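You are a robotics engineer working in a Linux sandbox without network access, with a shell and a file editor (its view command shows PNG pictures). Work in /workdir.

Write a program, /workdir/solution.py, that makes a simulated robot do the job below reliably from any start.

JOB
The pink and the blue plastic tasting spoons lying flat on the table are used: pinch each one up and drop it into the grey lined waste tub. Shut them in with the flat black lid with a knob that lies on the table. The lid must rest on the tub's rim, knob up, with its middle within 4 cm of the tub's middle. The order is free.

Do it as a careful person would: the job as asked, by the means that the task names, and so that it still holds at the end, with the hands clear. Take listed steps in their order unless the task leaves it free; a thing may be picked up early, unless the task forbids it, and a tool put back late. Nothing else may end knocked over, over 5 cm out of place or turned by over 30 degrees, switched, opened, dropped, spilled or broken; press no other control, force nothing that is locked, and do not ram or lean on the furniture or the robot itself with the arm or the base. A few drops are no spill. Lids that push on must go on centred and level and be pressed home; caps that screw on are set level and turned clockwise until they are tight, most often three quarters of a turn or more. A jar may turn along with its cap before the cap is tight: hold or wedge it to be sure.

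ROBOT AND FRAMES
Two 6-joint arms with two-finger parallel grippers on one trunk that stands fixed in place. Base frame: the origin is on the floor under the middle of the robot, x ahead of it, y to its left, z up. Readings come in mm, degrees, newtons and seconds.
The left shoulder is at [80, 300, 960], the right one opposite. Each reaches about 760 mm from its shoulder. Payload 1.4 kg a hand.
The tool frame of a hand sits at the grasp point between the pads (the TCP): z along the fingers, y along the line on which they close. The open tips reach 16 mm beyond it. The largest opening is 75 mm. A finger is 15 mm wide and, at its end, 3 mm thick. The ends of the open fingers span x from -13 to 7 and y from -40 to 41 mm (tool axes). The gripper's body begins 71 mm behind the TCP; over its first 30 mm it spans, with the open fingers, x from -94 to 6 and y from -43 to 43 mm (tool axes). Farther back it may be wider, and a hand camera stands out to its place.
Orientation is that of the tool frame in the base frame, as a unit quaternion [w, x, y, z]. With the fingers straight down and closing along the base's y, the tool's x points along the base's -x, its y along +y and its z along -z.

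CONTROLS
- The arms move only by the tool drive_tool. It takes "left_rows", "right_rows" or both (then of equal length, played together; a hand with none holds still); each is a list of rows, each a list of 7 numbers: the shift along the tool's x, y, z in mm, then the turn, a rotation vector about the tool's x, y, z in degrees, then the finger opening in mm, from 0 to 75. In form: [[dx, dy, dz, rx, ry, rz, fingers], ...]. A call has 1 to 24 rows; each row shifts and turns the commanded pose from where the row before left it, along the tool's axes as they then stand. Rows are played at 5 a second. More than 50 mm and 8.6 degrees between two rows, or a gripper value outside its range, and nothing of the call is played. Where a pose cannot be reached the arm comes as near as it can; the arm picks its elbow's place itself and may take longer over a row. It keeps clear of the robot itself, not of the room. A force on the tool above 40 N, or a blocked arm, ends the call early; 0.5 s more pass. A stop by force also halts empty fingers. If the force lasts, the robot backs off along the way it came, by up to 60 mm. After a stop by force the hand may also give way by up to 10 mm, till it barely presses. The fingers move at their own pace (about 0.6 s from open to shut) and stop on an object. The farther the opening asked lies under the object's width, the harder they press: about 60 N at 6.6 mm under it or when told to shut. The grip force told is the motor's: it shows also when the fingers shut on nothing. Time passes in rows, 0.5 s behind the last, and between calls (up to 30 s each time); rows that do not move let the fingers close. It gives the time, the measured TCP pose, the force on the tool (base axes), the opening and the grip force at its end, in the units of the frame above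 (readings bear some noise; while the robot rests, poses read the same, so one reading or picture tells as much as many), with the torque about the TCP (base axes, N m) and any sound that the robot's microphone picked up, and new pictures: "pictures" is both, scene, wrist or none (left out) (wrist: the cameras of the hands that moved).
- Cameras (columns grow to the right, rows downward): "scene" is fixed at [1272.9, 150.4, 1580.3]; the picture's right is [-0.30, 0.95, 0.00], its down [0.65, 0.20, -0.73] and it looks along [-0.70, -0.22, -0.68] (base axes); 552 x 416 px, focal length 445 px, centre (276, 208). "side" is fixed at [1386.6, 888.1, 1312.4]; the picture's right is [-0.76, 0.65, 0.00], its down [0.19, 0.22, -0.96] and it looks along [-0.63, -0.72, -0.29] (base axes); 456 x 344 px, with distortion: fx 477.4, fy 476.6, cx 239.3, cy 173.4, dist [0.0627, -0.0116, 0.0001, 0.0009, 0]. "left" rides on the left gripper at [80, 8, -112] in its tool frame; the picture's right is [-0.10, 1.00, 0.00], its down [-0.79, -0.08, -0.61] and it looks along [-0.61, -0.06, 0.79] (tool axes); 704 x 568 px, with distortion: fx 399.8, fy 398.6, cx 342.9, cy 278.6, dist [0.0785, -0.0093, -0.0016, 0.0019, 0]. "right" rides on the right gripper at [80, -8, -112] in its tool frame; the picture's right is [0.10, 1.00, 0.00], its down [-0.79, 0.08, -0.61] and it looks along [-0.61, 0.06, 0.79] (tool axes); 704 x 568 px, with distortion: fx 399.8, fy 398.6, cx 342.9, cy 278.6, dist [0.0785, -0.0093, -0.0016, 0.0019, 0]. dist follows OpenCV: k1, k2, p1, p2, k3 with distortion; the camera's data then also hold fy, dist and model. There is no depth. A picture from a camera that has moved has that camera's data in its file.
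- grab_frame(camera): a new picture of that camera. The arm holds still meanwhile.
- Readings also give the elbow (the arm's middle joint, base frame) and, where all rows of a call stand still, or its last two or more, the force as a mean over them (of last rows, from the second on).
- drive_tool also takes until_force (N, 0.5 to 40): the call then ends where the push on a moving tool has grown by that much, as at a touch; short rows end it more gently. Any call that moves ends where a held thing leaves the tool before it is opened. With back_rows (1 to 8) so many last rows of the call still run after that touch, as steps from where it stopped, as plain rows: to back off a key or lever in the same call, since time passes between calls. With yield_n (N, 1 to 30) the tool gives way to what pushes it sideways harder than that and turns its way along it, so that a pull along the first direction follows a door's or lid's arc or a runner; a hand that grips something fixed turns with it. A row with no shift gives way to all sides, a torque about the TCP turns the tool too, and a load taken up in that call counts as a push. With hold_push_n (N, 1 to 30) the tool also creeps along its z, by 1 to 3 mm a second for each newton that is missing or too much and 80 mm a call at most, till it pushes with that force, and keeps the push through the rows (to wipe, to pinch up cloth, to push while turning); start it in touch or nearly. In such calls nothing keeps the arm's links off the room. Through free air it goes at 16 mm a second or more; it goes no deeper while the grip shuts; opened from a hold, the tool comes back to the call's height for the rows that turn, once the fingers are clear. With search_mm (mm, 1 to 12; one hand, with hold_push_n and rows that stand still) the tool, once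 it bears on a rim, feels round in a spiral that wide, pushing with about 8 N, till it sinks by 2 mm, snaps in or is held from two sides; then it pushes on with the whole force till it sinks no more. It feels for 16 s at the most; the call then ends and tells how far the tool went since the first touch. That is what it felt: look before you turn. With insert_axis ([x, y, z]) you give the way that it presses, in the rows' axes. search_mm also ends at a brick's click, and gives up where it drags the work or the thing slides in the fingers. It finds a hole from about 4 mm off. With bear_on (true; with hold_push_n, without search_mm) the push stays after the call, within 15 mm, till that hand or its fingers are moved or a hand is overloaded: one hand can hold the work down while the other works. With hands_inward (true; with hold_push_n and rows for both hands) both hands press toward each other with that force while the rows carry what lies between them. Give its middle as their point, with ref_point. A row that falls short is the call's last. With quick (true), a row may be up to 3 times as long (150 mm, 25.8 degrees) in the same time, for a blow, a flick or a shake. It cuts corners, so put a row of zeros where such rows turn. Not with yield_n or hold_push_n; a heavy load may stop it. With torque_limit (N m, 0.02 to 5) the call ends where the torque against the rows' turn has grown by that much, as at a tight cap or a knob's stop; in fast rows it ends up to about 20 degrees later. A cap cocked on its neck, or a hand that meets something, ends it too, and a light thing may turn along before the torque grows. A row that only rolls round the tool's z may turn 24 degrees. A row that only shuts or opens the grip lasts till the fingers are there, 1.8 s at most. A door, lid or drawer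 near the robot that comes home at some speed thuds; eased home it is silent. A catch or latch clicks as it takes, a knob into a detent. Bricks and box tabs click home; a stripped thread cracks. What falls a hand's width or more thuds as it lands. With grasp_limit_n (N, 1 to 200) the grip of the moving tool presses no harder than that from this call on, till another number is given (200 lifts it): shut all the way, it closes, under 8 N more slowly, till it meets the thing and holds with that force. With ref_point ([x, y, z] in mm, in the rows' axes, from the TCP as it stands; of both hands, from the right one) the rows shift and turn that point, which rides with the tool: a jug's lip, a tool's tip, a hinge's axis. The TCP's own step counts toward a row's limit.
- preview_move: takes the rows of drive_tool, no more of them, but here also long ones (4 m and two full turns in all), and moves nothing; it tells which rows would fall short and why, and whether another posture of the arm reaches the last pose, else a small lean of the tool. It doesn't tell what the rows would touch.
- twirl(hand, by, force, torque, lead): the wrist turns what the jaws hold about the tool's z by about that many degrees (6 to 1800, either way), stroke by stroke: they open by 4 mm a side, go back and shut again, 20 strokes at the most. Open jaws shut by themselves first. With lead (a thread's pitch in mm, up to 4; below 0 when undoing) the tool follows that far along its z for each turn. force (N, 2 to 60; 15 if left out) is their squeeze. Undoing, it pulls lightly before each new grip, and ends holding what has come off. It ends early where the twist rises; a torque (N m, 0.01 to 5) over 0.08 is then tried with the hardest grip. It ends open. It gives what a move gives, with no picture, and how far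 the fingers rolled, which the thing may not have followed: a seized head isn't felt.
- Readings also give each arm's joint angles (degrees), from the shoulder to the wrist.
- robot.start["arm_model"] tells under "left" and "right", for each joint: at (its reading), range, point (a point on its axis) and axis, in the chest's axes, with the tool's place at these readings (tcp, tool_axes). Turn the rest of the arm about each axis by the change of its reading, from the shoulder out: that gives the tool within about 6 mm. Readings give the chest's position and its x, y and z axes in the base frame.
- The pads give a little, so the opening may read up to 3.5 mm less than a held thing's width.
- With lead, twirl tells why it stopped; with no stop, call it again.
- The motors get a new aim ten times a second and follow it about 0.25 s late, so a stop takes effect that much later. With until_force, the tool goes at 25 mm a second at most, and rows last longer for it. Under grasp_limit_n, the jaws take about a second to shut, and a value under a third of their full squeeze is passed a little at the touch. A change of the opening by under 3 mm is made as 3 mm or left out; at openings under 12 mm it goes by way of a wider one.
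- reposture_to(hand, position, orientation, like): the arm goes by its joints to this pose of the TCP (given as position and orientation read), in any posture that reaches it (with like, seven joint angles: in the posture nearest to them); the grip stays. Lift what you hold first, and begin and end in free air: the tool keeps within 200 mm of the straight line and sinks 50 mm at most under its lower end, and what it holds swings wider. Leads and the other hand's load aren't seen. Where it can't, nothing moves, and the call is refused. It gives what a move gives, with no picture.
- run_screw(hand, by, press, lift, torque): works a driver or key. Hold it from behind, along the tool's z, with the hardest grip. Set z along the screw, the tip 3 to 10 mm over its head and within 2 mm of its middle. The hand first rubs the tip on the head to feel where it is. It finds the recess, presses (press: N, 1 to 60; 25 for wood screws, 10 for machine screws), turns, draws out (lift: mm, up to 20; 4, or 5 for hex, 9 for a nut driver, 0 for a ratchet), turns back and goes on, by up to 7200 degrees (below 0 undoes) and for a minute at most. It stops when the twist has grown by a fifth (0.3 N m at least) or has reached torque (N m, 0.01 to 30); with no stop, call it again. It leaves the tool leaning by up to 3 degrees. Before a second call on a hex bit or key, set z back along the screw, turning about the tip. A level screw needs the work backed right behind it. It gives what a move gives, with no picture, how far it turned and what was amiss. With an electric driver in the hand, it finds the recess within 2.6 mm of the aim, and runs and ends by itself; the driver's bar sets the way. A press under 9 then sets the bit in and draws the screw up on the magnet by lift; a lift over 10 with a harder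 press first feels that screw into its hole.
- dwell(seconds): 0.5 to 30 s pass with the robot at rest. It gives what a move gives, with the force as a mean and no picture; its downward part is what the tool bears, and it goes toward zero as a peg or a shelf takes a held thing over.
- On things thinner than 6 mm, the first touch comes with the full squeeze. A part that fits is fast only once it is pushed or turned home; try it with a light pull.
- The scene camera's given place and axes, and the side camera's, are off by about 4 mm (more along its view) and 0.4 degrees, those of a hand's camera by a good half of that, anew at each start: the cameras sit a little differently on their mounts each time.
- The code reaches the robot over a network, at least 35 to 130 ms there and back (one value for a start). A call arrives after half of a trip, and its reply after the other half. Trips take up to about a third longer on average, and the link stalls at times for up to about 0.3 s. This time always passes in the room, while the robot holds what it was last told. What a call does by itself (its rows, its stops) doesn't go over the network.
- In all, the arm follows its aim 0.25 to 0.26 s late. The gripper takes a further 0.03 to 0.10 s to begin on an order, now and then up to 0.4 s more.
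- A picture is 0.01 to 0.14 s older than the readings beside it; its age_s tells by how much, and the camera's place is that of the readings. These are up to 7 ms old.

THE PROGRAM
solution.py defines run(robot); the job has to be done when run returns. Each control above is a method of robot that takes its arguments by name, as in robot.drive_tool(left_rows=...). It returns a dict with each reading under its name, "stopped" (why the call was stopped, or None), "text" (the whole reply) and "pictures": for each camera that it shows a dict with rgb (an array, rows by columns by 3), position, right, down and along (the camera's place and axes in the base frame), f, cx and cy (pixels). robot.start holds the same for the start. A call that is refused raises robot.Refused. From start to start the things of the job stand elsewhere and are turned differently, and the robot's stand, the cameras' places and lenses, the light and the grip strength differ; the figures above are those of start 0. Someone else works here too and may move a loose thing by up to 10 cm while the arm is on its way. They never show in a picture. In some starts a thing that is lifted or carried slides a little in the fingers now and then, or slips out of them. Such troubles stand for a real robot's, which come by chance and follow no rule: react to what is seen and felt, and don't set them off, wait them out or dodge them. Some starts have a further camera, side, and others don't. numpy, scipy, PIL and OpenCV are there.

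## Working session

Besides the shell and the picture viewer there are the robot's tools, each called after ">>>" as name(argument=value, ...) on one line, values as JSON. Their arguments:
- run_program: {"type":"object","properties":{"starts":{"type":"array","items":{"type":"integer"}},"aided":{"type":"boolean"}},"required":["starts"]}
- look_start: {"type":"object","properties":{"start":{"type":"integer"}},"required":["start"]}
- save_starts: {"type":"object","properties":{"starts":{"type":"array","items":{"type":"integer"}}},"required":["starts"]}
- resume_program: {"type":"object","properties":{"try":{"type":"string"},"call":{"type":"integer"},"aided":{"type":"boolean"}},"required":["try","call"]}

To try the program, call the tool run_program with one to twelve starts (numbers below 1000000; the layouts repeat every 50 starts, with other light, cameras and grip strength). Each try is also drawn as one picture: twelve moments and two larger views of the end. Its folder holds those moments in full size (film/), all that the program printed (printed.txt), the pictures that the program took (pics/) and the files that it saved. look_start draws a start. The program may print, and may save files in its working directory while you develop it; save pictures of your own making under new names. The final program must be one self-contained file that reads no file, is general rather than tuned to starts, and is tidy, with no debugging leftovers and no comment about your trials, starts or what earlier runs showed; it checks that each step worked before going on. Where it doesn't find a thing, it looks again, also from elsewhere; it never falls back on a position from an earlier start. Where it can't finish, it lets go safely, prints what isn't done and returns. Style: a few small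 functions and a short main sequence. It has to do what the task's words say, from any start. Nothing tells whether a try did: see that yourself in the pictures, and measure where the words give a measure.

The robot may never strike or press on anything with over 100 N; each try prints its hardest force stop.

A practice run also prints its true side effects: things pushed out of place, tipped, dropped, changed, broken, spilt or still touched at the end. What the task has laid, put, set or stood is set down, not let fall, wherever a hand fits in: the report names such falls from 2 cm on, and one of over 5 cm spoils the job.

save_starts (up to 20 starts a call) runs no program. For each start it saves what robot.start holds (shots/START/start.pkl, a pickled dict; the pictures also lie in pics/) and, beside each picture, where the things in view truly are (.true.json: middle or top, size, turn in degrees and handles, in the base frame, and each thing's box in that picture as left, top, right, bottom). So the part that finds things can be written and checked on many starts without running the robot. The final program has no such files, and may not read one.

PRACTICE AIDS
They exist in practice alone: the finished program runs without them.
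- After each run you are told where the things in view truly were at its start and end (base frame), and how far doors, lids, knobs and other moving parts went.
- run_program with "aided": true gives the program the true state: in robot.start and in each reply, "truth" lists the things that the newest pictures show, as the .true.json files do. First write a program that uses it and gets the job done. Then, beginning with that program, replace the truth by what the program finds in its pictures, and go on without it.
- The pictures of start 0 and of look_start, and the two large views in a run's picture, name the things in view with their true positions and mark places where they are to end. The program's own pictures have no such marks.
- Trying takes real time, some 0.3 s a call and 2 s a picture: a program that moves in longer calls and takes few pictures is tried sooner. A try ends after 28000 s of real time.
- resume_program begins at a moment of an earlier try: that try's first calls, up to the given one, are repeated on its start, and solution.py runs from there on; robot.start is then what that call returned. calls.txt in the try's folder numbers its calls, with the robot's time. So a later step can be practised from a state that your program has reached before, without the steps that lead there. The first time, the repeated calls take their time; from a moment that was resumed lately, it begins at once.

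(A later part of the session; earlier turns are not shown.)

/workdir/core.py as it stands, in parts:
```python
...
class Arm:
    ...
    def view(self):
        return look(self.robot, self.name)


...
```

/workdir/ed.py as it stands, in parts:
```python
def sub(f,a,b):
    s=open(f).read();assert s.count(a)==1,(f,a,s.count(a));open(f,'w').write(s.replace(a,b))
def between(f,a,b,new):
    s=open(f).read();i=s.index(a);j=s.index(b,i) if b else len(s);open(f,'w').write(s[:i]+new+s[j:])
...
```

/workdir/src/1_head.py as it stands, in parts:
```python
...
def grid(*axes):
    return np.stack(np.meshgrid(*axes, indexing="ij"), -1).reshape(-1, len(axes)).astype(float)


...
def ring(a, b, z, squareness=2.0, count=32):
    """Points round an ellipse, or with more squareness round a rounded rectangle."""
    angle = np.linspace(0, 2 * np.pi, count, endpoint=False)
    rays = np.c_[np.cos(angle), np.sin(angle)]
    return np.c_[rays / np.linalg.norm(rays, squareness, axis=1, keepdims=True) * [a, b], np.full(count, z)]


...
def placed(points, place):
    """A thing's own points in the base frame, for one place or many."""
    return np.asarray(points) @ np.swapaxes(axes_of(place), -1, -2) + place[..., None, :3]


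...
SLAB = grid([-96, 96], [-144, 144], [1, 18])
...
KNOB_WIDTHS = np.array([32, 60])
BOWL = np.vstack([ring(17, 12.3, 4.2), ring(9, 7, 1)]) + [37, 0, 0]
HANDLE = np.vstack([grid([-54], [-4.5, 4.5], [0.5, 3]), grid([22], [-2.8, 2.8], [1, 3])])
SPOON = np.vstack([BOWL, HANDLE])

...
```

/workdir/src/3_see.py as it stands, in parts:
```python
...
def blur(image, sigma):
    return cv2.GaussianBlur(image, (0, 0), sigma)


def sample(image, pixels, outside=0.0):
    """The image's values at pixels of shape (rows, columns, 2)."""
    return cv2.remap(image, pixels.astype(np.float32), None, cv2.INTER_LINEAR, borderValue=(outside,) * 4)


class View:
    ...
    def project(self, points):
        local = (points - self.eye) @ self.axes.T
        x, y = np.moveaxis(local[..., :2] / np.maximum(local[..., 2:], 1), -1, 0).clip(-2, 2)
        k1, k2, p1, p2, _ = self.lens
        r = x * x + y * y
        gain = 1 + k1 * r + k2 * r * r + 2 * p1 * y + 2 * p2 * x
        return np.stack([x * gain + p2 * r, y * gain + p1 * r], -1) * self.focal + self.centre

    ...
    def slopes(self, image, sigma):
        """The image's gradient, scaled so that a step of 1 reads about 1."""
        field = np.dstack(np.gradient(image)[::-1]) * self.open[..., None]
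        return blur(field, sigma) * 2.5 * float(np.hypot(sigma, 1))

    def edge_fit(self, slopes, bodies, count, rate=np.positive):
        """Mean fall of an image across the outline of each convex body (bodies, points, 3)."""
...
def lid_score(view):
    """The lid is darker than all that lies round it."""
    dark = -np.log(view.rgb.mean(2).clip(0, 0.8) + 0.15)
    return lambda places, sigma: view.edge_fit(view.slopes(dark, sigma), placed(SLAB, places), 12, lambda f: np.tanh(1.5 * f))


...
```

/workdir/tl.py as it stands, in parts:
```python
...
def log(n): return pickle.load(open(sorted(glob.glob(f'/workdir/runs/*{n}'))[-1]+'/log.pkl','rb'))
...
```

```bash
cd /workdir && cat src/3_see.py
```

```text
# ---------------------------------------------------------------- seeing

DIRECTIONS = ring(1, 1, 0, count=36)[:, :2].T


def blur(image, sigma):
    return cv2.GaussianBlur(image, (0, 0), sigma)


def sample(image, pixels, outside=0.0):
    """The image's values at pixels of shape (rows, columns, 2)."""
    return cv2.remap(image, pixels.astype(np.float32), None, cv2.INTER_LINEAR, borderValue=(outside,) * 4)


class View:
    """A picture with its camera's data; colours are scaled so that the table reads 1."""

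    def __init__(self, robot, camera):
        picture = robot.grab_frame(camera=camera)["pictures"][camera]
        self.eye = np.array(picture["position"], float)
        self.axes = np.array([picture["right"], picture["down"], picture["along"]], float)
        self.focal = np.array([picture["f"], picture.get("fy", picture["f"])])
        self.centre = np.array([picture["cx"], picture["cy"]]) - 0.5
        self.lens = np.array(picture.get("dist", np.zeros(5)), float)
        self.fixed = camera not in SIDES
        rgb = picture["rgb"].astype(np.float32) + 1
        table = sample(rgb, self.project(grid(range(100, 900, 8), range(-600, 600, 8), [TABLE])[None]), np.nan)[0]
        low, high = np.nanpercentile(table[:, 1], [60, 85])
        self.rgb = rgb / np.median(table[(table[:, 1] >= low) & (table[:, 1] <= high)], 0)
        self.open = np.ones(rgb.shape[:2], np.float32)

    def project(self, points):
        local = (points - self.eye) @ self.axes.T
        x, y = np.moveaxis(local[..., :2] / np.maximum(local[..., 2:], 1), -1, 0).clip(-2, 2)
        k1, k2, p1, p2, _ = self.lens
        r = x * x + y * y
        gain = 1 + k1 * r + k2 * r * r + 2 * p1 * y + 2 * p2 * x
        return np.stack([x * gain + p2 * r, y * gain + p1 * r], -1) * self.focal + self.centre

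    def on_level(self, pixels, level):
        rays = np.c_[(pixels - self.centre) / self.focal, np.ones(len(pixels))] @ self.axes
        return self.eye + rays * (level - self.eye[2]) / np.minimum(rays[:, 2:], -0.05)

    def strain(self, places, level):
        """How far places are tilted and off their level, in units of this camera's usual error."""
        normals = axes_of(places)[..., 2]
        rise = self.eye[2] - level - np.sum((self.eye - places[..., :3]) * normals, -1)
        return np.stack([rise / 9, normals[..., 0] / 0.055, normals[..., 1] / 0.055], -1) * (50 if self.fixed else 1)

    def doubt(self, places, expected):
        """What speaks against places, given where the thing was expected."""
        off = (own(self.eye, places) - own(self.eye, expected))[:, 0, :2] / 12
        return 0.008 * np.sum(np.c_[self.strain(places, expected[2]), off, (places[:, 3] - expected[3]) / 3.5] ** 2, 1)

    def silhouette(self, points):
        hull = cv2.convexHull(self.project(points).round().astype(np.int32))
        return cv2.fillConvexPoly(np.zeros_like(self.open), hull, 1)

    def ignore(self, points):
        """Leave out what the convex body round these points hides."""
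        self.open *= 1 - cv2.dilate(self.silhouette(points), np.ones((9, 9)))

    def ignore_arm(self, arm):
        finger = np.vstack([grid([-8, 8], [-2, 5], [18]), grid([-50, 8], [-2, 28], [-56])]) + [0, arm.width / 2, 0]
        body = np.vstack([grid([-94, 8], [-65, 65], [-54, -85]), grid([-130, -10], [-45, 45], [-270])])
        for part in (finger, finger * [1, -1, 1], body):
            self.ignore(placed(part * [-1, 1, -1], arm.pose))
        if self.fixed:
            for joint in (arm.base, shifted(arm.pose, WRIST - [0, 0, WRIST_LINK])[:3]):
                self.ignore(np.vstack([end + grid(*[[-45, 45]] * 3) for end in (joint, arm.reply[arm.name + "_elbow"])]))

    def ignore_unchanged(self, earlier):
        """Leave out what an earlier view of the same camera showed alike."""
        if earlier and np.allclose(self.eye, earlier.eye, atol=1):
            change = blur(abs(blur(np.log((self.rgb + 0.1) / (earlier.rgb + 0.1)), 1)).max(2), 1)
            self.open *= ndimage.binary_dilation((change > 0.12) | (earlier.open == 0), iterations=2)

    def slopes(self, image, sigma):
        """The image's gradient, scaled so that a step of 1 reads about 1."""
        field = np.dstack(np.gradient(image)[::-1]) * self.open[..., None]
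        return blur(field, sigma) * 2.5 * float(np.hypot(sigma, 1))

    def edge_fit(self, slopes, bodies, count, rate=np.positive):
        """Mean fall of an image across the outline of each convex body (bodies, points, 3)."""
        rays = bodies - self.eye
        flat = rays[..., :2] * [1, -1] / np.maximum(-rays[..., 2:], 1)
        hull = np.take_along_axis(bodies, np.argmax(flat @ DIRECTIONS, 1)[..., None], 1)
        outline = self.project(np.linspace(hull, np.roll(hull, -1, 1), count, False, axis=2)).reshape(len(hull), -1, 2)
        outline = outline.clip(-5, np.add(self.open.shape[::-1], 5))
        steps = np.roll(outline, -1, 1) - outline
        lengths = np.linalg.norm(steps, axis=2) + 1e-6
        across = sample(slopes, outline + steps / 2)
        fall = (across[..., 1] * steps[..., 0] - across[..., 0] * steps[..., 1]) / lengths
        return np.average(rate(fall), 1, lengths)


def look(arm, camera):
    view = View(arm.robot, camera)
    view.ignore_arm(arm)
    return view


def search(score, places, spread, sigma, rounds=10):
    """The best-scoring place and its score, by random steps that shrink along with the blur."""
    random = np.random.default_rng(0)
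    for scale in np.geomspace(1, 0.06, rounds):
        batches = np.array_split(places, len(places) // 2000 + 1)
        scores = np.concatenate([score(batch, max(0.8, sigma * scale)) for batch in batches])
        best = places[np.argsort(-scores)[:int(30 * scale) + 8]]
        a, b, c = random.choice(best, (3, 500))
        jitter = random.normal(size=a.shape) * random.random((len(a), 1)) * spread * 2 * scale
        places = np.vstack([best, a + (b - c) * random.random((len(a), 1)) ** 3 + jitter])
    return best[0], scores.max()


def tub_score(view):
    """The liner is more violet than table and floor; cream and glints say nothing."""
    r, g, b = np.moveaxis(blur(view.rgb, 0.7), -1, 0)
    violet = np.clip((b - g - 0.1 * (r - g)) / (g + 0.15) / 0.05, 0, 1) - 0.5
    violet *= 1 - np.clip(np.maximum((g - b - 0.02) / 0.03, (g - 1.1) / 0.1), 0, 1)
    return lambda places, sigma: view.edge_fit(view.slopes(violet, max(sigma, 2)), placed(TUB, places), 3)


def find_tub(view, last=None):
    """The tub's place. The place where it was last seen stands unless another fits clearly better."""
    score = tub_score(view)
    places = grid(range(280, 780, 30), range(-300, 330, 30), [TABLE], range(0, 180, 20), [0], [0])
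    tub, fit = search(score, places, [15, 15, 0, 10, 0, 0], 7)
    print("tub", tub, round(fit, 2), None if last is None else score(last[None], 0).round(2).tolist())  # DEBUG
    if last is not None:
        return tub if fit > max(score(last[None], 0)[0] + 0.1, 0.25) else last
    return tub if fit > 0.3 else None


def lid_score(view):
    """The lid is darker than all that lies round it."""
    dark = -np.log(view.rgb.mean(2).clip(0, 0.8) + 0.15)
    return lambda places, sigma: view.edge_fit(view.slopes(dark, sigma), placed(SLAB, places), 12, lambda f: np.tanh(1.5 * f))


def fit_lid(view, places, possible=lambda places: True):
    """The outline gives the lid's place; the knob sits off its middle and tells which way round it lies."""
    outline = lid_score(view)
    lid, score = search(lambda lids, sigma: outline(lids, sigma) * possible(lids), places, [12, 12, 0, 6, 0, 0], 5)
    both = lid + np.outer([0, 180], np.eye(6)[3])
    shade = np.log(view.rgb[..., 1] + 0.1)
    block = grid(range(-27, 0, 4), range(-17, 38, 9), range(19, 50, 5))
    detail = sample(abs(blur(shade, 0.7) - blur(shade, 2.5)), view.project(placed(block, both)))
    print("lid", both[np.argmax(detail.mean(1))], round(score, 2), 100 * detail.mean(1))  # DEBUG
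    return both[np.argmax(detail.mean(1))], score


def find_lid(view, tub):
    """The lid's place on the table or on the tub."""
    on_table = grid(range(300, 920, 25), range(-520, 400, 25), [TABLE], range(0, 180, 12), [0], [0])
    on_tub = grid(range(-108, 109, 18), range(-108, 109, 18), [RIM], range(0, 180, 10), [0], [0]) + tub
    fits = [fit_lid(view, on_table, lambda lids: gap(lids, tub) > -35),
            fit_lid(view, on_tub, lambda lids: (abs(own(lids[:, :3], tub)) < [135, 90, np.inf]).all(1))]
    lid, score = max(fits, key=lambda fit: fit[1])
    return lid if score > 0.3 else None


def sight_lid(view, lid):
    """The lid's place as the hand's camera has it. From low down the lid shines, but it stays smooth."""
    grey = blur(view.rgb.mean(2), 1)
    rough = cv2.morphologyEx(abs(grey - cv2.medianBlur(grey, 5)), cv2.MORPH_CLOSE, np.ones((11, 11)))
    slab = np.clip((0.8 - view.rgb[..., 1]) / 1.3, 0, 0.5) - np.tanh(rough / 0.02)

    def score(places, sigma):
        return view.edge_fit(view.slopes(slab, sigma + 1), placed(SLAB, places), 20) - view.doubt(places, lid)

    spread = np.array([15, 15, 8, 3, 3, 3])
    return search(score, np.random.default_rng(0).normal(lid, spread, (4000, 6)), spread / 3, 12, 15)[0]


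def sight_knob(view, lid):
    """The lid's place, set right by the knob, whose near face is the blackest thing in view; and the fit."""
    black = -np.log(cv2.morphologyEx(blur(view.rgb.mean(2), 1), cv2.MORPH_OPEN, np.ones((9, 9))) + 0.05)
    toward = (own(view.eye, lid)[0] - KNOB_MIDDLE)[:2]
    nearness = (KNOB[:, :2] * np.sign(toward))[:, np.argmax(abs(toward))]
    face = KNOB[nearness > nearness.max() - 6]

    def score(places, sigma):
        slopes = view.slopes(black, sigma)
        fit = 0.7 * view.edge_fit(slopes, placed(face, places), 4, lambda fall: np.tanh(2 * fall))
        fit += 0.3 * view.edge_fit(slopes, placed(KNOB, places), 4, lambda fall: np.tanh(5 * abs(fall)))
        return fit - view.doubt(places, lid)

    across, ray = np.linspace(-18, 18, 25), placed(face, lid).mean(0) - view.eye
    shifts = grid(across, across, np.linspace(-0.2, 0.2, 11)) @ np.vstack([view.axes[:2], ray])
    return search(score, lid + np.c_[shifts, 0 * shifts], [1, 1, 1, 0, 0, 0], 3)


def tint(view, colour):
    """Above 1 where the picture has the spoon's colour."""
    r, g, b = np.moveaxis(blur(view.rgb, 0.6), -1, 0)
    excess = np.minimum(r - g, 6 * (b - g) + 0.1) / 0.14 if colour == "pink" else np.minimum(b - r, 3 * (b - g)) / 0.18
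    return excess / (np.maximum(r, b) + 0.3)


def patches(view, colour):
    strength = tint(view, colour)
    labels, count = ndimage.label(ndimage.binary_dilation(strength > 1, iterations=2))
    found = [(labels == label + 1) & (strength > 1) for label in range(count)]
    found = [patch & (strength > 0.6 * np.median(strength[patch])) for patch in found if patch.sum() > 25]
    return [ndimage.binary_fill_holes(patch) for patch in found]


def fit_spoon(view, patch):
    """The spoon that best follows the free outline of a patch: its match (0 to 1), the share in view, and its place."""
    free = cv2.erode(view.open, np.ones((5, 5)), borderValue=0) > 0
    outline = np.argwhere(patch & ~ndimage.binary_erosion(patch) & free)[:, ::-1]
    points = view.on_level(np.argwhere(patch)[:, ::-1], TABLE)
    axis = np.linalg.eigh(np.cov(points.T))[1][:, -1]

    def errors(place):
        sides = [ConvexHull(view.project(placed(part, place)), qhull_options="QJ").equations for part in (BOWL, HANDLE)]
        off = np.min([(outline @ side[:, :2].T + side[:, 2]).max(1) for side in sides], 0) + 0.5
        return np.r_[np.arcsinh(off) * np.sqrt(60 / (len(outline) + 1)), view.strain(place, TABLE)]

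    def rated(place):
        model = view.silhouette(placed(BOWL, place)) + view.silhouette(placed(HANDLE, place)) > 0
        match = np.sum(model & patch & free) / (np.sum((model | patch) & free) + 1)
        share = sample(view.open, view.project(placed(grid(range(-50, 51, 5), [0], [2]), place))[None]).mean()
        return match - 0.006 * np.sum(view.strain(place, TABLE) ** 2), share, place

    along = (points - points.mean(0)) @ axis
    starts = [np.r_[points.mean(0) + shift * axis, np.degrees(np.arctan2(axis[1], axis[0])) + flip, 0, 0]
              for shift in (along.min() + 52, along.max() - 52) for flip in (0, 180)]
    return max((rated(least_squares(errors, start, max_nfev=25).x) for start in starts), key=lambda fit: fit[0])


def find_spoon(view, colour, least_share=0.9):
    """The place of that spoon, if enough of it is seen and it lies on the table."""
    fits = [fit_spoon(view, patch) for patch in patches(view, colour)]
    fits = [fit for fit in fits if fit[1] > least_share and np.hypot(*fit[2][:2]) < 950]
    match, _, spoon = max(fits, key=lambda fit: fit[0], default=(0, 0, None))
    print("spoon", colour, round(match, 2), spoon)  # DEBUG
    return spoon if match > 0.66 else None


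def shows_in_tub(view, colour, tub):
    inside = view.silhouette(placed(TUB[64:] * [0.9, 0.85, 1], tub)) * view.silhouette(placed(TUB[:64], tub))
    return np.sum(tint(view, colour) * inside > 1) > 12


def find_table_edge(view, lid, tub):
    """A place on the table's near edge whose x points onto the table, which is grooved while the floor is smooth."""
    view.ignore(placed(SLAB, lid))
    view.ignore(placed(TUB, tub))
    grey = view.rgb.mean(2).clip(0.45, 1.1)
    rough = cv2.medianBlur(blur(abs(blur(grey, 0.7) - blur(grey, 2)), 2.5), 5)
    points = grid(range(150, 1000, 12), range(-700, 400, 12), [TABLE])
    votes = sample(np.tanh(rough / 0.007 - 3) * view.open, view.project(points[None]))[0]
    edges = grid(range(0, 600, 10), [0], [TABLE], range(-60, 61, 3), [0], [0])
    return max(edges, key=lambda edge: votes[own(points, edge)[:, 0] > 0].sum())


def find_cups(view, tub):
    """Points on the paper cups beside the spoons, which show by their coloured bands."""
    view.ignore(placed(TUB * 1.15, tub))
    bands = [p for p in patches(view, "pink") + patches(view, "blue") if view.open[p].all() and fit_spoon(view, p)[0] < 0.3]
    spots = [view.on_level(np.argwhere(band)[:, ::-1], TABLE + 25).mean(0) for band in bands]
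    return [CUP + [x, y, TABLE] for x, y, _ in spots if np.hypot(x, y) < 950] or None
```

```bash
cd /workdir && cat src/4_plan.py src/5_steps.py; cat dbg.py; cat ed.py
```

```text
# ---------------------------------------------------------------- planning

TOO_COSTLY = 30

# Where the hand stops to look on its way down: (so many times BACK, so many mm up).
SPOON_STOPS = [(2, 0), (1, 0)]
LID_STOPS = [(1, 55), (1, 20)]


def lack(value, wanted):
    return np.maximum(0, 1 - value / wanted) ** 2


def cheapest(costs, *options):
    best = np.argmin(costs)
    return (costs[best], *(option[best] for option in options))


def best_arm(arms, plan, *details):
    """The arm with the cheapest plan, followed by that plan."""
    return min(((arm, *plan(arm, *details)) for arm in arms), key=lambda choice: choice[1])


def obstacles(tub, *others):
    wall = np.linspace(ring(110, 65, 0, 4.6, 64), ring(130, 84, RIM + 6, 4.6, 64), 10).reshape(-1, 3)
    return cKDTree(np.vstack([placed(wall, tub), SHOULDER_PLATE, *others]))


def clearance(poses, things, balls=HAND_BALLS):
    centres = placed(balls[:, :3] * [-1, 1, -1], poses)
    return (things.query(centres, distance_upper_bound=100)[0] - balls[:, 3]).min(1)


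def approach_cost(arm, poses, things, stops):
    """What it costs to bring the hand down to these poses by way of the stops."""
    slack = arm.slack(poses)
    costs = np.where(slack > 0, 5 * lack(slack, 22), np.inf)
    if slack.max() > 0:
        poses = poses[slack > 0]
        way = [poses] + [shifted(poses, back * BACK, up) for back, up in stops]
        way += [shifted(way[1], up=up) for up in (40, 80)]
        costs[slack > 0] += 30 * lack(np.min([clearance(arm.within_reach(stop), things) for stop in way], 0), 40)
    return costs


def plan_pinch(arm, spoon, things, like=None):
    """A grip on the spoon's handle, or failing that its bowl: upright and square where there is room."""
    along, flip, skew, bank, lean = grid(
        [-40, -25, -10, 37], [0, 180], range(-60, 61, 10), range(-24, 25, 4), range(-20, 49, 4)).T
    grips = shifted(np.c_[along, 0 * along, 0 * along, flip + skew, bank, lean], -TIP)
    costs = ((along + 5) / 35) ** 2 + 4 * (along > 0) + (skew / 18) ** 2 + (bank / 7) ** 2 + ((lean - 4) / 35) ** 2
    costs += 8 * lack(shifted(grips, HAND_BALLS[0, :3])[:, 2] - HAND_BALLS[0, 3], 35)
    if like is not None:
        costs += (abs(grips - like).max(1) / 8) ** 2
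    poses = gripping(spoon, grips)
    fair = np.argsort(costs + 99 * (arm.slack(poses) < 0))[:3000]
    return cheapest(costs[fair] + approach_cost(arm, poses[fair], things, SPOON_STOPS), grips[fair])


def plan_drop(arm, tub, grip):
    """A pose that holds the spoon in the tub's mouth."""
    spoon = own(grid([-48, 0, 48], [0], [3]), grip) * [-1, 1, -1]
    x, y, z, yaw, lean = grid(range(-50, 51, 25), [-15, 0, 15], range(85, 146, 15), range(-150, 151, 10), range(0, 61, 6)).T
    poses = shifted(np.c_[placed(np.c_[x, y, z], tub), yaw, 0 * yaw, lean], -spoon.mean(0))
    things, slack = obstacles(tub), np.minimum(arm.slack(poses), arm.slack(shifted(poses, up=160 - z)))
    costs = z / 60 + (lean / 50) ** 2 + 4 * lack(slack, 15) + 20 * lack(clearance(poses, things), 45)
    costs += 15 * lack(clearance(shifted(poses, up=RIM - 20 - z), things, np.c_[spoon, [5, 5, 12]]), 70)
    return cheapest(np.where(slack > 0, costs, np.inf), poses)


def plan_carry(arm, lid, tub):
    """A grip on the knob and the lid's place on the tub: as square as this arm can set it."""
    yaw, lean = grid([90, -90, 0, 180], range(0, 53, 4)).T
    grips = shifted(np.c_[np.tile(KNOB_MIDDLE, (len(yaw), 1)), yaw, 0 * yaw, lean], (0, 0, -6))
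    costs = approach_cost(arm, gripping(lid, grips), obstacles(tub), LID_STOPS) + (lean / 40) ** 4 + 3 * (yaw % 180 == 0)
    ends = grid([tub[0]], [tub[1]], [TABLE + RIM], tub[3] + np.arange(0, 360, 5), [lid[4]], [lid[5]])
    g, e = grid(range(len(grips)), range(len(ends))).astype(int).T
    costs, grips, ends = costs[g], grips[g], ends[e]
    puts = gripping(ends, grips)
    reached, above = arm.within_reach(puts), arm.within_reach(shifted(puts, up=50), 8)
    short = np.where(arm.slack(reached) > 0, apart(reached, puts), np.inf)
    costs += askew(ends, tub) / 8 + 4 * (askew(ends, tub) > 6) + 2 * lack(arm.slack(reached), 15)
    costs += short / 8 + apart(above, puts) / 15
    costs += abs(puts[:, 3] - gripping(lid, grips)[:, 3]) / 180
    return cheapest(np.where(short < 55, costs, np.inf), grips, ends)


def plan_lift(arm, pose, lid, tub):
    """A sideways shift with which the lid rises clear of the tub."""
    shifts = grid(range(-45, 46, 15), range(-45, 46, 15), *[[0]] * 4)
    way = [lid + arm.within_reach(shifted(pose + shifts, up=up)) - pose for up in (25, 80, 140)]
    return cheapest(10 * lack(np.min([gap(lids, tub) for lids in way], 0), 55) + apart(shifts, 0 * lid) / 100, shifts)[1]


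def plan_drag(arm, lid, tub, edge):
    """Where to press on the lid, and how far to slide it, so that its knob comes within reach."""
    x, y, lean = grid(range(-80, 81, 10), range(-125, 126, 10), range(8, 49, 8)).T
    tips = placed(np.c_[x, y, 0 * x + SLAB[:, 2].max()], lid)
    bearing = np.degrees(np.arctan2(*(tips - arm.base).T[1::-1]))
    grips = shifted(np.c_[own(tips, lid), bearing - lid[3], 0 * x, lean], -TIP)
    presses, things = gripping(lid, grips), obstacles(tub)
    by_knob = (abs(np.c_[x, y] - KNOB_MIDDLE[:2]) < [45, 60]).all(1) | (apart(tips, arm.base) > apart(lid, arm.base) - 40)
    base = np.where(by_knob, np.inf, approach_cost(arm, presses, things, LID_STOPS) + (lean / 35) ** 2 + (np.hypot(x, y) / 90) ** 2)
    plans = [(np.inf, None, None)]
    for shift in grid(range(-120, 1, 20), range(-80, 81, 20), *[[0]] * 4):
        gaps = gap(np.linspace(lid, lid + shift, 5), tub)
        if apart(shift, 0 * shift) > 25 and gaps.min() >= min(30, gaps[0]) and own((lid + shift)[:3], edge)[0, 0] > 60:
            costs = base + 20 * lack(own(tips + shift[:3], edge)[:, 0], 50) + 30 * lack(clearance(presses + shift, things), 40)
            cost, press = cheapest(costs, grips)
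            plans.append((cost + apart(shift, 0 * shift) / 60 + plan_carry(arm, lid + shift, tub)[0], press, shift))
    return min(plans, key=lambda plan: plan[0])



# ---------------------------------------------------------------- steps

class Job:
    """The arms, and what is known of the things on the table."""

    def __init__(self, robot):
        self.robot, self.arms = robot, [Arm(robot, name) for name in SIDES]
        self.tub, self.cups, self.delivered = None, [], []

    def park(self):
        for arm in self.arms:
            arm.park()

    def views(self):
        """Pictures from the fixed cameras, then from the hands as they pass over the table."""
        for camera in ("scene", "side"):
            if camera in self.robot.start["pictures"]:
                yield View(self.robot, camera)
        for arm in self.arms:
            for bearing, reach, lean in ((-45, 250, -10), (-32, 450, 5), (5, 250, -10), (5, 430, 5)):
                arm.swing_to(bearing, reach, 980, lean)
                yield look(arm, arm.name)
            arm.park()

    def find(self, finder, *details):
        """What the finder makes of the first view in which it finds anything."""
        found = next((f for f in (finder(view, *details) for view in self.views()) if f is not None), None)
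        self.park()
        return found

    def survey(self):
        """Clear the view, and see where the tub stands now."""
        self.park()
        first, self.tub = self.tub is None, self.find(find_tub, self.tub)
        check(self.tub is not None, "the tub is not to be seen")
        if first:
            self.cups = self.find(find_cups, self.tub) or []

    def persist(self, locate, act, *details, tries=8):
        """Look and act by turns; true once the look finds nothing left to do."""
        for tries_left in range(tries, -1, -1):
            try:
                self.survey()
                place = locate(self, *details)
                if place is None:
                    return True
                if tries_left:
                    act(self, place, *details)
            except (Trouble, self.robot.Refused) as trouble:
                print("Trouble:", trouble)
        return False

    def stand_clear(self):
        for arm in self.arms:
            for step in (arm.park, arm.let_go, arm.park):
                with suppress(Trouble, self.robot.Refused):
                    step()


def pinch(arm, colour, spoon, grip, things):
    """Home in on the spoon with the hand's camera, and shut the fingers with their tips kept on the table."""
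    arm.opening, seen = 45, spoon
    arm.go_over(shifted(gripping(spoon, grip), 2 * BACK))
    for back, up in SPOON_STOPS:
        arm.move(shifted(gripping(seen, grip), back * BACK, up), near=5)
        seen = find_spoon(look(arm, arm.name), colour)
        check(seen is not None and apart(seen, spoon) < 45, f"the {colour} spoon is not where it was seen")
        cost, grip = plan_pinch(arm, seen, cKDTree(things.data + (seen - spoon)[:3]), grip)
        check(cost < TOO_COSTLY, f"the {colour} spoon is out of reach")
    along, _, _, yaw, _, _ = shifted(grip, TIP)
    snug = 15 if along < 0 else 32
    arm.opening = snug + 15 + abs(wrap(yaw, 180)) / 2
    arm.move(shifted(gripping(seen, grip), up=16), 10, near=3)
    arm.touch_down(12)
    look(arm, arm.name)  # DEBUG
    for arm.opening in (snug + 9, snug + 4, snug):
        arm.head_for(shifted(arm.pose, up=-2.5))
    arm.grip(0, colour + " spoon")
    print("Pinch", colour, arm.name, shifted(grip, TIP)[[0, 3, 4, 5]], arm.width)  # DEBUG
    arm.move(shifted(arm.pose, BACK, 20), 10, near=15)
    return grip


def drop(job, arm, grip):
    """Lower the spoon into the tub's mouth and let go."""
    planned_for = None
    while job.tub is not planned_for:
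        cost, pose = plan_drop(arm, job.tub, grip)
        check(cost < TOO_COSTLY, "the tub is out of reach")
        arm.go_over(pose)
        planned_for, job.tub = job.tub, find_tub(look(arm, "scene"), job.tub)
    arm.move(pose, 20)
    arm.grip(40)
    arm.rise()


def stray_spoon(job, colour):
    """Where the spoon lies, or None if it is in the tub."""
    spoon = job.find(lambda view: job.tub if shows_in_tub(view, colour, job.tub) else find_spoon(view, colour))
    check(spoon is not None or colour in job.delivered, f"the {colour} spoon is not to be seen")
    return None if spoon is job.tub else spoon


def bin_spoon(job, spoon, colour):
    things = obstacles(job.tub, *job.cups)
    arm, cost, grip = best_arm(job.arms, plan_pinch, spoon, things)
    check(cost < TOO_COSTLY, f"the {colour} spoon is out of reach")
    drop(job, arm, pinch(arm, colour, spoon, grip, things))
    job.delivered.append(colour)


def close_in(arm, lid, grip):
    """Bring the open hand to just above a grip on the lid; gives the lid's place as that hand has it."""
    arm.opening, seen = 75, lid
    arm.go_over(shifted(gripping(lid, grip), BACK))
    for back, up in LID_STOPS:
        arm.move(shifted(gripping(seen, grip), back * BACK, up), near=5)
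        view = look(arm, "scene")
        _, best = fit_lid(view, around(lid, 110))
        print("still", lid_score(view)(lid[None], 1) * 100)  # DEBUG
        check(lid_score(view)(lid[None], 1)[0] > 0.7 * best, "the lid has been moved")
        seen = sight_lid(look(arm, arm.name), lid)
        print("sight", seen)  # DEBUG
    return seen


def drag(arm, lid, press, shift):
    """Slide the lid along under the fingertips, keeping a light push on it."""
    press = gripping(close_in(arm, lid, press), press)
    arm.opening = 0
    arm.move(shifted(press, up=16), 10, near=4)
    arm.touch_down(12)
    aim, count = shifted(arm.pose, up=-8), np.linalg.norm(shift) / 7
    for step in range(int(count) + 4):
        error = press + shift * min(step / count, 1.1) - arm.pose
        error[2] = np.clip(2 * (arm.reply[arm.name + "_ft_force"][2] - 6), -8, 8)
        start, aim = aim, arm.within_reach(aim + error.clip(-12, 12))
        arm.head_for(aim, 8, start)
    arm.head_for(shifted(arm.pose, up=5), 10, aim)


def lift(arm, lid, grip, tub):
    """Grip the knob and raise the lid above the tub's rim; gives where that hand found the lid."""
    seen = close_in(arm, lid, grip)
    seen, fit = sight_knob(look(arm, arm.name), seen)
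    print("knob", seen, round(fit, 2))  # DEBUG
    check(fit > 0.2, "the knob is not where it was seen")
    pick = gripping(seen, grip)
    arm.move(shifted(pick, BACK, 5), 10, near=2.5)
    arm.move(pick, 8, near=4)
    look(arm, arm.name)  # DEBUG
    arm.grip(0, "lid")
    print("Knob", arm.name, arm.width, (arm.pose - pick)[:3], round(fit, 2))  # DEBUG
    check(min(abs(arm.width - KNOB_WIDTHS)) < 3, "the fingers are not square on the knob")
    if lid[2] < TABLE + RIM:
        pick = pick + plan_lift(arm, pick, lid, tub)
        arm.move(shifted(pick, up=25), 8)
    arm.move(shifted(pick, up=CARRY_LEVEL - lid[2]), 20, near=12)
    return seen


def set_on(job, arm, put, end):
    """Centre the lid over the tub as the scene camera has them, and set it down."""
    arm.move(shifted(put, up=CARRY_LEVEL - end[2]), 20)
    view = look(arm, "scene")
    held, _ = fit_lid(view, around(end + (arm.pose - put) * [1, 1, 1, 1, 0, 0], 30))
    view.ignore(placed(SLAB, held))
    job.tub = find_tub(view, job.tub)
    put = np.r_[(arm.pose + job.tub - held)[:2], put[2], arm.pose[3] + wrap(end[3] - held[3], 180), put[4:]]
    check(apart(arm.within_reach(put), put) < 55, "the tub is out of reach")
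    arm.move(shifted(put, up=35), 15, near=6)
    arm.move(shifted(put, up=15), 8, near=6)
    arm.touch_down(12)
    arm.grip(75)


def stray_lid(job):
    """Where the lid lies, or None if it lies square on the tub."""
    lid = job.find(find_lid, job.tub)
    check(lid is not None, "the lid is not to be seen")
    off, skew = (22, 9) if job.delivered.count("lid") < 3 else (33, 20)
    return None if lid[2] == TABLE + RIM and apart(lid, job.tub) < off and askew(lid, job.tub) < skew else lid


def cover(job, lid):
    """Carry the lid onto the tub, or first draw it nearer where its knob is hard to reach."""
    arm, cost, grip, end = best_arm(job.arms, plan_carry, lid, job.tub)
    if lid[2] == TABLE and cost > 5:
        nearest = min(job.arms, key=lambda arm: apart(arm.base, lid))
        edge = find_table_edge(View(job.robot, "scene"), lid, job.tub)
        drag_cost, press, shift = plan_drag(nearest, lid, job.tub, edge)
        if drag_cost < min(cost, TOO_COSTLY):
            print("Drag", np.round([cost, drag_cost]), press, shift[:2])  # DEBUG
            return drag(nearest, lid, press, shift)
    check(cost < TOO_COSTLY, "the lid is out of reach")
    print("Carry", arm.name, round(cost), grip[3:], round(askew(end, job.tub)))  # DEBUG
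    seen = lift(arm, lid, grip, job.tub)
    set_on(job, arm, gripping(end + seen - lid, grip), end)
    job.delivered.append("lid")


def run(robot):
    job = Job(robot)
    left_out = [colour for colour in ("pink", "blue") if not job.persist(stray_spoon, bin_spoon, colour)]
    covered = not left_out and job.persist(stray_lid, cover)
    job.stand_clear()
    for colour in left_out:
        print(f"Not done: the {colour} spoon is not in the tub.")
    print("Done: both spoons are in the tub and the lid is on it." if covered else "Not done: the tub is not shut.")


# ---- development wrapper
import pickle, traceback
np.set_printoptions(precision=1, suppress=True, linewidth=200)
_run = run
class _Rec:
    def __init__(s, robot):
        s.r, s.start, s.Refused, s.log = robot, robot.start, robot.Refused, [('start', {}, robot.start)]
        s.f = open('trace.txt', 'w'); s.seen = set()
    def __getattr__(s, n):
        def f(**k):
            r = getattr(s.r, n)(**k); s.log.append((n, k, r))
            line = f"{len(s.log)-1} {n} {k.get('camera','')}"
            for h in ('left', 'right'):
                if h + '_rows' in k and n == 'drive_tool':
                    a = Arm(s, h); a.reply = r
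                    ex = [l for l in r['text'].split('\n') if not l.startswith(('left_', 'right_', 'chest', 'time', 'stops so far', 'left joints', 'right joints'))]
                    line = f"{len(s.log)-1} t={r['time']:.0f} {h[0]} n={len(k[h+'_rows'])} {a.pose} w={a.width} g={r[h+'_grasp_force']:.0f} F={r[h+'_ft_force']} {ex or ''}"
            if k.get('camera') == 'scene' and r.get('truth'):
                for t in r['truth']:
                    key = (t['name'], *t['centre'], t.get('yaw'), t.get('tilt'))
                    if key not in s.seen and any(w in t['name'] for w in ('spoon', 'lid', 'tub')):
                        s.seen.add(key); line += f" TRUE {t['name'][-5:]} {t['centre']} {t.get('yaw')} {t.get('tilt')};"
            s.f.write(line + '\n'); s.f.flush()
            return r
        return f
def run(robot):
    global print
    rec = _Rec(robot)
    import builtins
    def print(*a):
        builtins.print('  #', *a, file=rec.f)
        if isinstance(a[0], str) and a[0][:1].isupper(): builtins.print(*a)
    try: _run(rec)
    except Exception: print('EXC', traceback.format_exc()[-600:])
    builtins.print('calls', len(rec.log))
    pickle.dump(rec.log, open('log.pkl', 'wb')); rec.f.close()
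def sub(f,a,b):
    s=open(f).read();assert s.count(a)==1,(f,a,s.count(a));open(f,'w').write(s.replace(a,b))
def between(f,a,b,new):
    s=open(f).read();i=s.index(a);j=s.index(b,i) if b else len(s);open(f,'w').write(s[:i]+new+s[j:])
H,A,S,P,T=[f'/workdir/src/{n}.py' for n in ('1_head','2_arm','3_see','4_plan','5_steps')]
```

```bash
cd /workdir && cat tl.py; echo ------; cat t31.py; echo ------; cat t30.py; echo -----; cat ds.py; echo -----; cat t35.py; echo ----; cat t26.py; ls runs | tail -40
```

```text
from lib import *
import time,sys
exec(''.join(open(f).read() for f in sorted(glob.glob('/workdir/src/*.py'))))
np.set_printoptions(precision=1,suppress=True,linewidth=230)
class Rb:
    def __init__(s,d): s.start=d
    def grab_frame(s,camera): return s.start
def log(n): return pickle.load(open(sorted(glob.glob(f'/workdir/runs/*{n}'))[-1]+'/log.pkl','rb'))
def view_at(L,i):
    r=L[i][2];cam=list(r['pictures'])[0];v=View(Rb(r),cam);v.im=r['pictures'][cam]['rgb'][...,::-1].copy()
    arms={}
    for h in SIDES:
        j=i
        while h+'_position' not in L[j][2]: j-=1
        arms[h]=Arm(Rb(L[j][2]),h)
    return v,arms.get(cam,arms)
def draw(v,pts,col=(0,255,0)):
    rays=pts-v.eye;flat=(rays[:,:2]/np.maximum(-rays[:,2:],1)).astype(np.float32)
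    h=pts[cv2.convexHull(flat,returnPoints=False)[:,0]];o=np.linspace(h,np.roll(h,-1,0),20,False,axis=1).reshape(-1,3)
    cv2.polylines(v.im,[(v.project(o)*8).astype(np.int32)],True,col,1,cv2.LINE_AA,3)
def tile(ims,n=3,size=(480,380),out='v/a.png'):
    ims=[cv2.resize(i,size,interpolation=cv2.INTER_AREA) for i in ims]
    while len(ims)%n: ims.append(ims[0]*0)
    cv2.imwrite('/workdir/'+out,np.vstack([np.hstack(ims[i:i+n]) for i in range(0,len(ims),n)]))
def tplace(t):
    p=np.r_[t['centre'][:2],t['foot_top_z'][0],t['yaw'],0,0]
    if 'tub' in t['name']: p[:3]=placed([[-5,0,0]],p)[0]
    return p
def tget(T,n): return [tplace(t) for t in T if n in t['name'] and 'size' in t]
------
from tl import *
import tl,multiprocessing as mp
tl.print=lambda *a:None
def job(s):
    d=load(s);T=truth(s);v=View(Rb(d),'scene');tub=find_tub(v);t=tget(T,'tub')[0]
    if tub is None: return f'{s} NO TUB',99
    lid=find_lid(v,tub);l=tget(T,'lid')[0];e=(tub-t)[:2];bad=max(np.linalg.norm((lid-l)[:2]-e),3*abs(wrap(lid[3]-l[3])),3*abs(wrap(tub[3]-t[3],180)),np.linalg.norm(e)/2)
    o=f'{s} tub {e.round()} {wrap(tub[3]-t[3],180):.0f} {tub_score(v)(tub[None],0)[0]:.2f} lid {(lid-l)[:2].round()} {wrap(lid[3]-l[3]):.0f}'
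    for c in ('pink','blue'):
        f=find_spoon(v,c)
        if f is None: o+=f' {c} -';bad=max(bad,15);continue
        t=min(tget(T,'spoon'),key=lambda t:apart(t,f));o+=f' {c} {(f-t)[:2].round()} {wrap(f[3]-t[3]):.0f}';bad=max(bad,np.linalg.norm((f-t)[:2]-e),3*abs(wrap(f[3]-t[3])))
        if shows_in_tub(v,c,tub): o+=' INTUB';bad=99
    return o+(' noside' if 'side' not in d['pictures'] else ''),bad
cv2.setNumThreads(1)
for o,b in mp.Pool(2).map(job,sorted(int(p[6:]) for p in glob.glob('shots/*'))):
    if b>=13: print(o)
------
from tl import *
import multiprocessing as mp
print_=print
D=pickle.load(open('ds.pkl','rb'))
PLAIN=np.vstack([ring(55,80,18,4,16),ring(75,118,18,6,24)]);MID=grid([-12,0,12],[-25,0,25],[20,45])
SHOW=['010_start3:115','010_start2:224','009_start0:135','010_start6:125']
U=float(sys.argv[1]);W=np.array(eval(sys.argv[2]))
def parts(view):
    grey=view.rgb.mean(2);dark = -np.log(grey.clip(0, 0.8) + 0.15);shade=np.log(grey+.1)
    detail=np.tanh(blur(abs(blur(shade,.7)-blur(shade,1.5)),1.5)/.05)
    def f(places,sigma):
        return np.stack([view.edge_fit(view.slopes(dark, sigma), placed(SLAB, places), 6, lambda f: np.tanh(1.5 * np.maximum(f,-U*f))),
          sample(detail,view.project(placed(MID,places))).mean(1),sample(detail*view.open,view.project(placed(PLAIN,places))).mean(1)],1)
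    return f
def job(d):
    name,r,lid,tub,near,first=d;v=View(Rb(r),'scene')
    if first:
        b=View(Rb(first[0]),'scene');b.ignore(placed(SLAB*1.1,first[1]))
        ch=(blur(abs(blur(np.log((v.rgb+.1)/(b.rgb+.1)),1)).max(2),1)>.12)|(b.open==0)
        v.open*=ndimage.binary_dilation(ch,iterations=2)
        if name in SHOW: cv2.imwrite(f'v/m{SHOW.index(name)}.png',(r['pictures']['scene']['rgb'][...,::-1]*np.where(v.open[...,None],1,[.5,.5,1])).astype(np.uint8))
    if near: v.ignore_hand(Arm(Rb(near[1]),near[0]))
    f=parts(v)
    on_table = grid(range(300, 920, 25), range(-520, 400, 25), [TABLE], range(0, 180, 12), [0], [0])
    on_tub = grid(range(-108, 109, 18), range(-108, 109, 18), [RIM], range(0, 180, 10), [0], [0]) + tub
    fam=[(on_table,lambda l:gap(l,tub)>-35),(on_tub,lambda l:(abs(own(l[:, :3], tub)) < [135, 90, np.inf]).all(1))]
    if near: fam=[(around(lid,110),lambda l:True)]
    ok=lambda l:(apart(l,lid)<40)&(abs(wrap(l[:,3]-lid[3],180))<15)&(abs(l[:,2]-lid[2])<30)
    sp=[12,12,0,6,0,0]
    t,ts=search(lambda l,s:f(l,s)@W,around(lid,30),sp,5)
    b,bs=max((search(lambda l,s:np.where(p(l)&~ok(l),f(l,s)@W,-1),g,sp,5) for g,p in fam),key=lambda x:x[1])
    return name,'T' if lid[2]<760 else 'U',bool(near),ts,bs,f(t[None],.8)[0],f(b[None],.8)[0],apart(t,lid),b[:3]
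if __name__=='__main__':
    cv2.setNumThreads(1);R=mp.Pool(2).map(job,D)
    for r in sorted(R,key=lambda r:r[3]-r[4])[:7]: print(r[0],r[1],r[2],f'{r[3]:.2f} {r[4]:.2f}',r[5]*100,r[6]*100,round(r[7]),r[8].round())
    for k in (('T',False),('T',True),('U',False),('U',True)):
        S=[r for r in R if r[1:3]==k];print(k,len(S),'true',np.percentile([r[3]*100 for r in S],[0,50]),'false',np.percentile([r[4]*100 for r in S],[50,100]),np.mean([r[5] for r in S],0)*100,np.mean([r[6] for r in S],0)*100,'err',np.percentile([r[7] for r in S],[50,100]))
-----
from tl import *
def build():
    D=[]
    for p in sorted(glob.glob('shots/*'),key=lambda p:int(p[6:])):
        s=int(p[6:]);T=truth(s);D.append((f's{s}',{'pictures':{'scene':load(s)['pictures']['scene']}},tget(T,'lid')[0],tget(T,'tub')[0],None,None))
    for p in sorted([g for g in glob.glob('runs/*/log.pkl') if g[5:8]>='008']):
        L=pickle.load(open(p,'rb'));seen=set();tub=None;last=None;first=None
        for i,(n,k,r) in enumerate(L if isinstance(L,list) and len(L[0])==3 else []):
            if 'left_position' in r: last={k:v for k,v in r.items() if k.startswith(('left_','right_'))}
            if n!='grab_frame' or k['camera']!='scene' or not r.get('truth'): continue
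            tub=(tget(r['truth'],'tub') or [tub])[0];l=[t for t in r['truth'] if 'hopper lid' in t['name'] and 'size' in t]
            if not l or tub is None: continue
            l=l[0];lid=np.r_[l['centre'][:2],l['centre'][2]-24,l['yaw'],0,0]
            if first is None: first=({'pictures':r['pictures']},lid)
            near=[h for h in SIDES if apart(np.array(last[h+'_position']),lid)<150]
            key=(*(lid[:4]//8),bool(near))
            if key in seen or (not seen and not near): seen.add(key);continue
            seen.add(key);D.append((f'{p[5:-8]}:{i}',{'pictures':r['pictures']},lid,tub,(near[0],last) if near else None,first))
    pickle.dump(D,open('ds.pkl','wb'));print(len(D))
if __name__=='__main__': build()
-----
from tl import *
import tl,multiprocessing as mp
tl.print=lambda *a:None
def job(run):
    L=log(run);t=open(f'/workdir/runs/{run}/trace.txt').read().split('\n');out=[];n={}
    for j,l in enumerate(t):
        if '# spoon' in l and t[j-1].split()[-1] in SIDES:
            i=int(t[j-1].split()[0]);col=l.split()[2];n[col]=n.get(col,0)+1
            if n[col]>4 or 'None' in l: continue
            old=np.array(l[l.index('[')+1:l.index(']')].split(),float)
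            v,a=view_at(L,i);v.ignore_arm(a);t0=time.time();c,sh,f=max((fit_spoon(v,p) for p in patches(v,col)),key=lambda x:x[0])
            T=tget(L[i][2]['truth'],'spoon')
            if not T: continue
            tr=min(T,key=lambda t:apart(t,f));E=lambda f:np.r_[(f-tr)[:3]@turn('Z',tr[3]),wrap(f-tr)[3:]].round().astype(int)
            out.append(f'{run[9:]}:{i}{col[0]} {l.split()[3]} {E(old)} -> {c:.2f} {sh:.1f} {E(f)} {time.time()-t0:.0f}s'.replace('  ',' ').replace('  ',' '))
    return out
cv2.setNumThreads(1)
for o in mp.Pool(2).map(job,[f'010_start{s}' for s in (10,3,4,6,7,14)]): print('\n'.join(o))
----
from t23 import *
K = np.vstack([ring(16.2, 30, 19, 8), ring(16.2, 30, 42, 8), ring(13, 27, 47.5, 8)])
def doubt(view,places,lid):
    off=(own(view.eye, places) - own(view.eye, lid))[:,0,:2] / 12
    return 0.008*np.sum(np.c_[view.strain(places, lid[2]),off,(places[:,3]-lid[3])/3.5]**2,1)
def A(view,lid):
    grey = blur(view.rgb.mean(2), 1)
    rough = cv2.morphologyEx(abs(grey - cv2.medianBlur(grey, 5)), cv2.MORPH_CLOSE, np.ones((11, 11)))
    slab = darkness(view) / 2 - np.tanh(rough / 0.02)
    score=lambda places,sigma:view.edge_fit(view.slopes(slab, sigma + 1), placed(SLAB, places), 20)-doubt(view,places,lid)
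    spread = np.array([15, 15, 8, 3, 3, 3])
    return search(score, np.random.default_rng(0).normal(lid, spread, (4000, 6)), spread / 3, 12, 15)
def B(view,seen,lid,w=.3):
    black = -np.log(cv2.morphologyEx(blur(view.rgb.mean(2), 1), cv2.MORPH_OPEN, np.ones((9, 9)))+.05)
    toward = (own(view.eye, seen)[0] - KNOB_MIDDLE)[:2]
    k=np.argmax(abs(toward))
    face = K[K[:,k]*np.sign(toward[k])>K[:,k].max()-6] + [-14,10,0]
    def score(places,sigma):
        slopes=view.slopes(black, sigma)
        s=(1-w)*view.edge_fit(slopes, placed(face, places), 4, lambda f: np.tanh(2*f))-doubt(view,places,lid)
        if w: s+=w*view.edge_fit(slopes, placed(K+[-14,10,0], places), 4, lambda f: np.tanh(5*abs(f)))
        return s
    ray=placed(face,seen).mean(0)-view.eye
    sh=grid(np.linspace(-18,18,25),np.linspace(-18,18,25),np.linspace(-.2,.2,11))@np.vstack([view.axes[:2],ray])
    return (*search(score,seen+np.c_[sh,0*sh],[1,1,1,.5,.5,.5],3),face)
def job(q):
    run,i,t=q;L=log(run);v,a=view_at(L,i);v.ignore_hand(a);t=t.copy();t[2]=750 if t[2]<800 else 859
    tw=own(v.eye,t)[0]-KNOB_MIDDLE;tw[2]=0;tw/=np.linalg.norm(tw);t0=time.time()
    k=lambda f:placed([KNOB_MIDDLE],f)[0]
    E=lambda f,c:np.array([c*100,(own(v.eye,f)-own(v.eye,t))[0]@tw,(own(v.eye,f)-own(v.eye,t))[0,2]])
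    p=t+[8,-8,0,1,0,0]
    f,c=A(v,p);g0,d0,face=B(v,f,p,0);g,d,face=B(v,f,p)
    v.im=(255*(v.im/255.)**.55).astype(np.uint8);draw(v,placed(SLAB,f));draw(v,placed(K+[-14,10,0],g));draw(v,placed(face,g),(0,0,255))
    return f'{run[4:]} {i} {wrap(f-t)[3:]} {E(f,c)} {E(g0,d0)} {E(g,d)} knob {k(g)-k(t)} {time.time()-t0:.0f}',v.im[:330]
if __name__=='__main__':
    Q=jobs(('009_start0','009_start12','009_start13','009_start10'))
    for run,idx in (('005_start1',(8,10)),('005_start21',(9,11)),('005_start9',(33,35))):
        L=log(run);t=tget(L[29 if '9' in run else 6][2]['truth'],'lid')[0];Q+=[(run,i,t) for i in idx]
    cv2.setNumThreads(1)
    R=mp.Pool(2).map(job,Q)
    for r in R: print(r[0])
    tile([r[1] for r in R],4,(400,188))
003_start0
004_start0
004_start10
005_start0
005_start1
005_start21
005_start9
006_start4
007_start21
008_start0
008_start10
009_start0
009_start10
009_start12
009_start13
010_start10
010_start11
010_start14
010_start2
010_start3
010_start4
010_start6
010_start7
011_start2
```

```bash
cd /workdir && cp -r src src_v2 && cat > e1.py <<'EOF'
from ed import *
sub(H,'BOWL = np.vstack([ring(17, 12.3, 4.2), ring(9, 7, 1)]) + [37, 0, 0]','BOWL = np.vstack([ring(16.5, 12.1, 4.7), ring(9, 7, 1)]) + [36.1, 0, 0]')
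sub(H,'HANDLE = np.vstack([grid([-54], [-4.5, 4.5], [0.5, 3]), grid([22], [-2.8, 2.8], [1, 3])])\nSPOON = np.vstack([BOWL, HANDLE])','HANDLE = np.vstack([grid([-54], [-4.55, 4.55], [0.5, 2.5]), grid([22], [-2.65, 2.65], [1, 2.85])])')
sub(S,'for side in sides], 0) + 0.5','for side in sides], 0) - 0.6')
between(S,'def lid_score(view):','def fit_lid','''def lid_score(view):
    """The lid is darker than what lies round it, unless a lamp shines in it, and it is plain but for the knob."""
    grey = view.rgb.mean(2)
    dark, shade = -np.log(grey.clip(0, 0.8) + 0.15), np.log(grey + 0.1)
    detail = np.tanh(blur(abs(blur(shade, 0.7) - blur(shade, 1.5)), 1.5) / 0.05)
    middle, plain = grid([-12, 0, 12], [-25, 0, 25], [20, 45]), np.vstack([ring(55, 80, 18, 4, 16), ring(75, 118, 18, 6, 24)])

    def score(places, sigma):
        fit = view.edge_fit(view.slopes(dark, sigma), placed(SLAB, places), 6, lambda fall: np.tanh(np.maximum(1.5 * fall, -0.6 * fall)))
        fit += 0.25 * sample(detail, view.project(placed(middle, places))).mean(1)
        return fit - 0.5 * sample(detail * view.open, view.project(placed(plain, places))).mean(1)

    return score


''')
EOF
python3 e1.py && grep -n "SPOON\b" src/*.py; time python3 t31.py; grep -n "find_cups" t*.py | head
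```

```text
6 tub [ 3. -3.] 1 0.64 lid [1. 1.] 0 pink [ 2. -2.] 0 blue -
8 tub [ 7. -8.] 0 0.61 lid [-1. -6.] 0 pink [  8. -12.] 3 blue -
16 tub [-2.  6.] 1 0.60 lid [-5.  6.] 0 pink - blue [-4.  5.] -1
17 tub [-15.  -3.] -1 0.52 lid [-10.  -4.] 0 pink - blue [-17.   5.] 0
23 tub [-1. -3.] 1 0.66 lid [-5.  0.] -1 pink [-4. -1.] -0 blue -
24 tub [-7.  6.] -1 0.62 lid [-6.  7.] 1 pink [-9.  5.] 0 blue -
27 tub [15. -2.] 1 0.68 lid [11.  4.] -0 pink [15.  1.] 3 blue -
28 tub [8. 0.] -1 0.71 lid [4. 3.] 1 pink [4. 2.] -1 blue -
54 tub [17. 27.] 1 0.76 lid [12. 28.] -1 pink [13. 24.] 1 blue [11. 22.] 1
55 tub [-5.  0.] -1 0.62 lid [-6. -2.] 0 pink - blue [-5. -0.] -1
56 tub [-2. 10.] -2 0.64 lid [-4.  5.] -0 pink [-6.  8.] 1 blue -
62 tub [1. 4.] -5 0.67 lid [-5.  5.] -0 pink [-9. 10.] -0 blue -
78 tub [6. 2.] 6 0.36 lid [7. 0.] 0 pink [4. 2.] -1 blue [3. 3.] -0
108 tub [-1.  3.] 1 0.65 lid [-1.  3.] 0 pink [-3.  4.] 2 blue -
116 tub [ 3. -6.] 0 0.67 lid [2. 2.] 1 pink [ 1. -6.] -0 blue -
126 tub [-10.   5.] 0 0.58 lid [-11.   4.] 0 pink - blue [-15.   7.] -0
t19.py:6:    v=View(Rb(d),'scene');v.ignore(placed(TUB*1.1,tub));v.ignore(placed(SLAB,lid));cups=find_cups(v)
t20.py:5:    v=View(Rb(d),'scene');c=np.array([k.mean(0) for k in find_cups(v)]).reshape(-1,3)
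real	1m22.225s
user	2m20.325s
sys	0m16.878s
```

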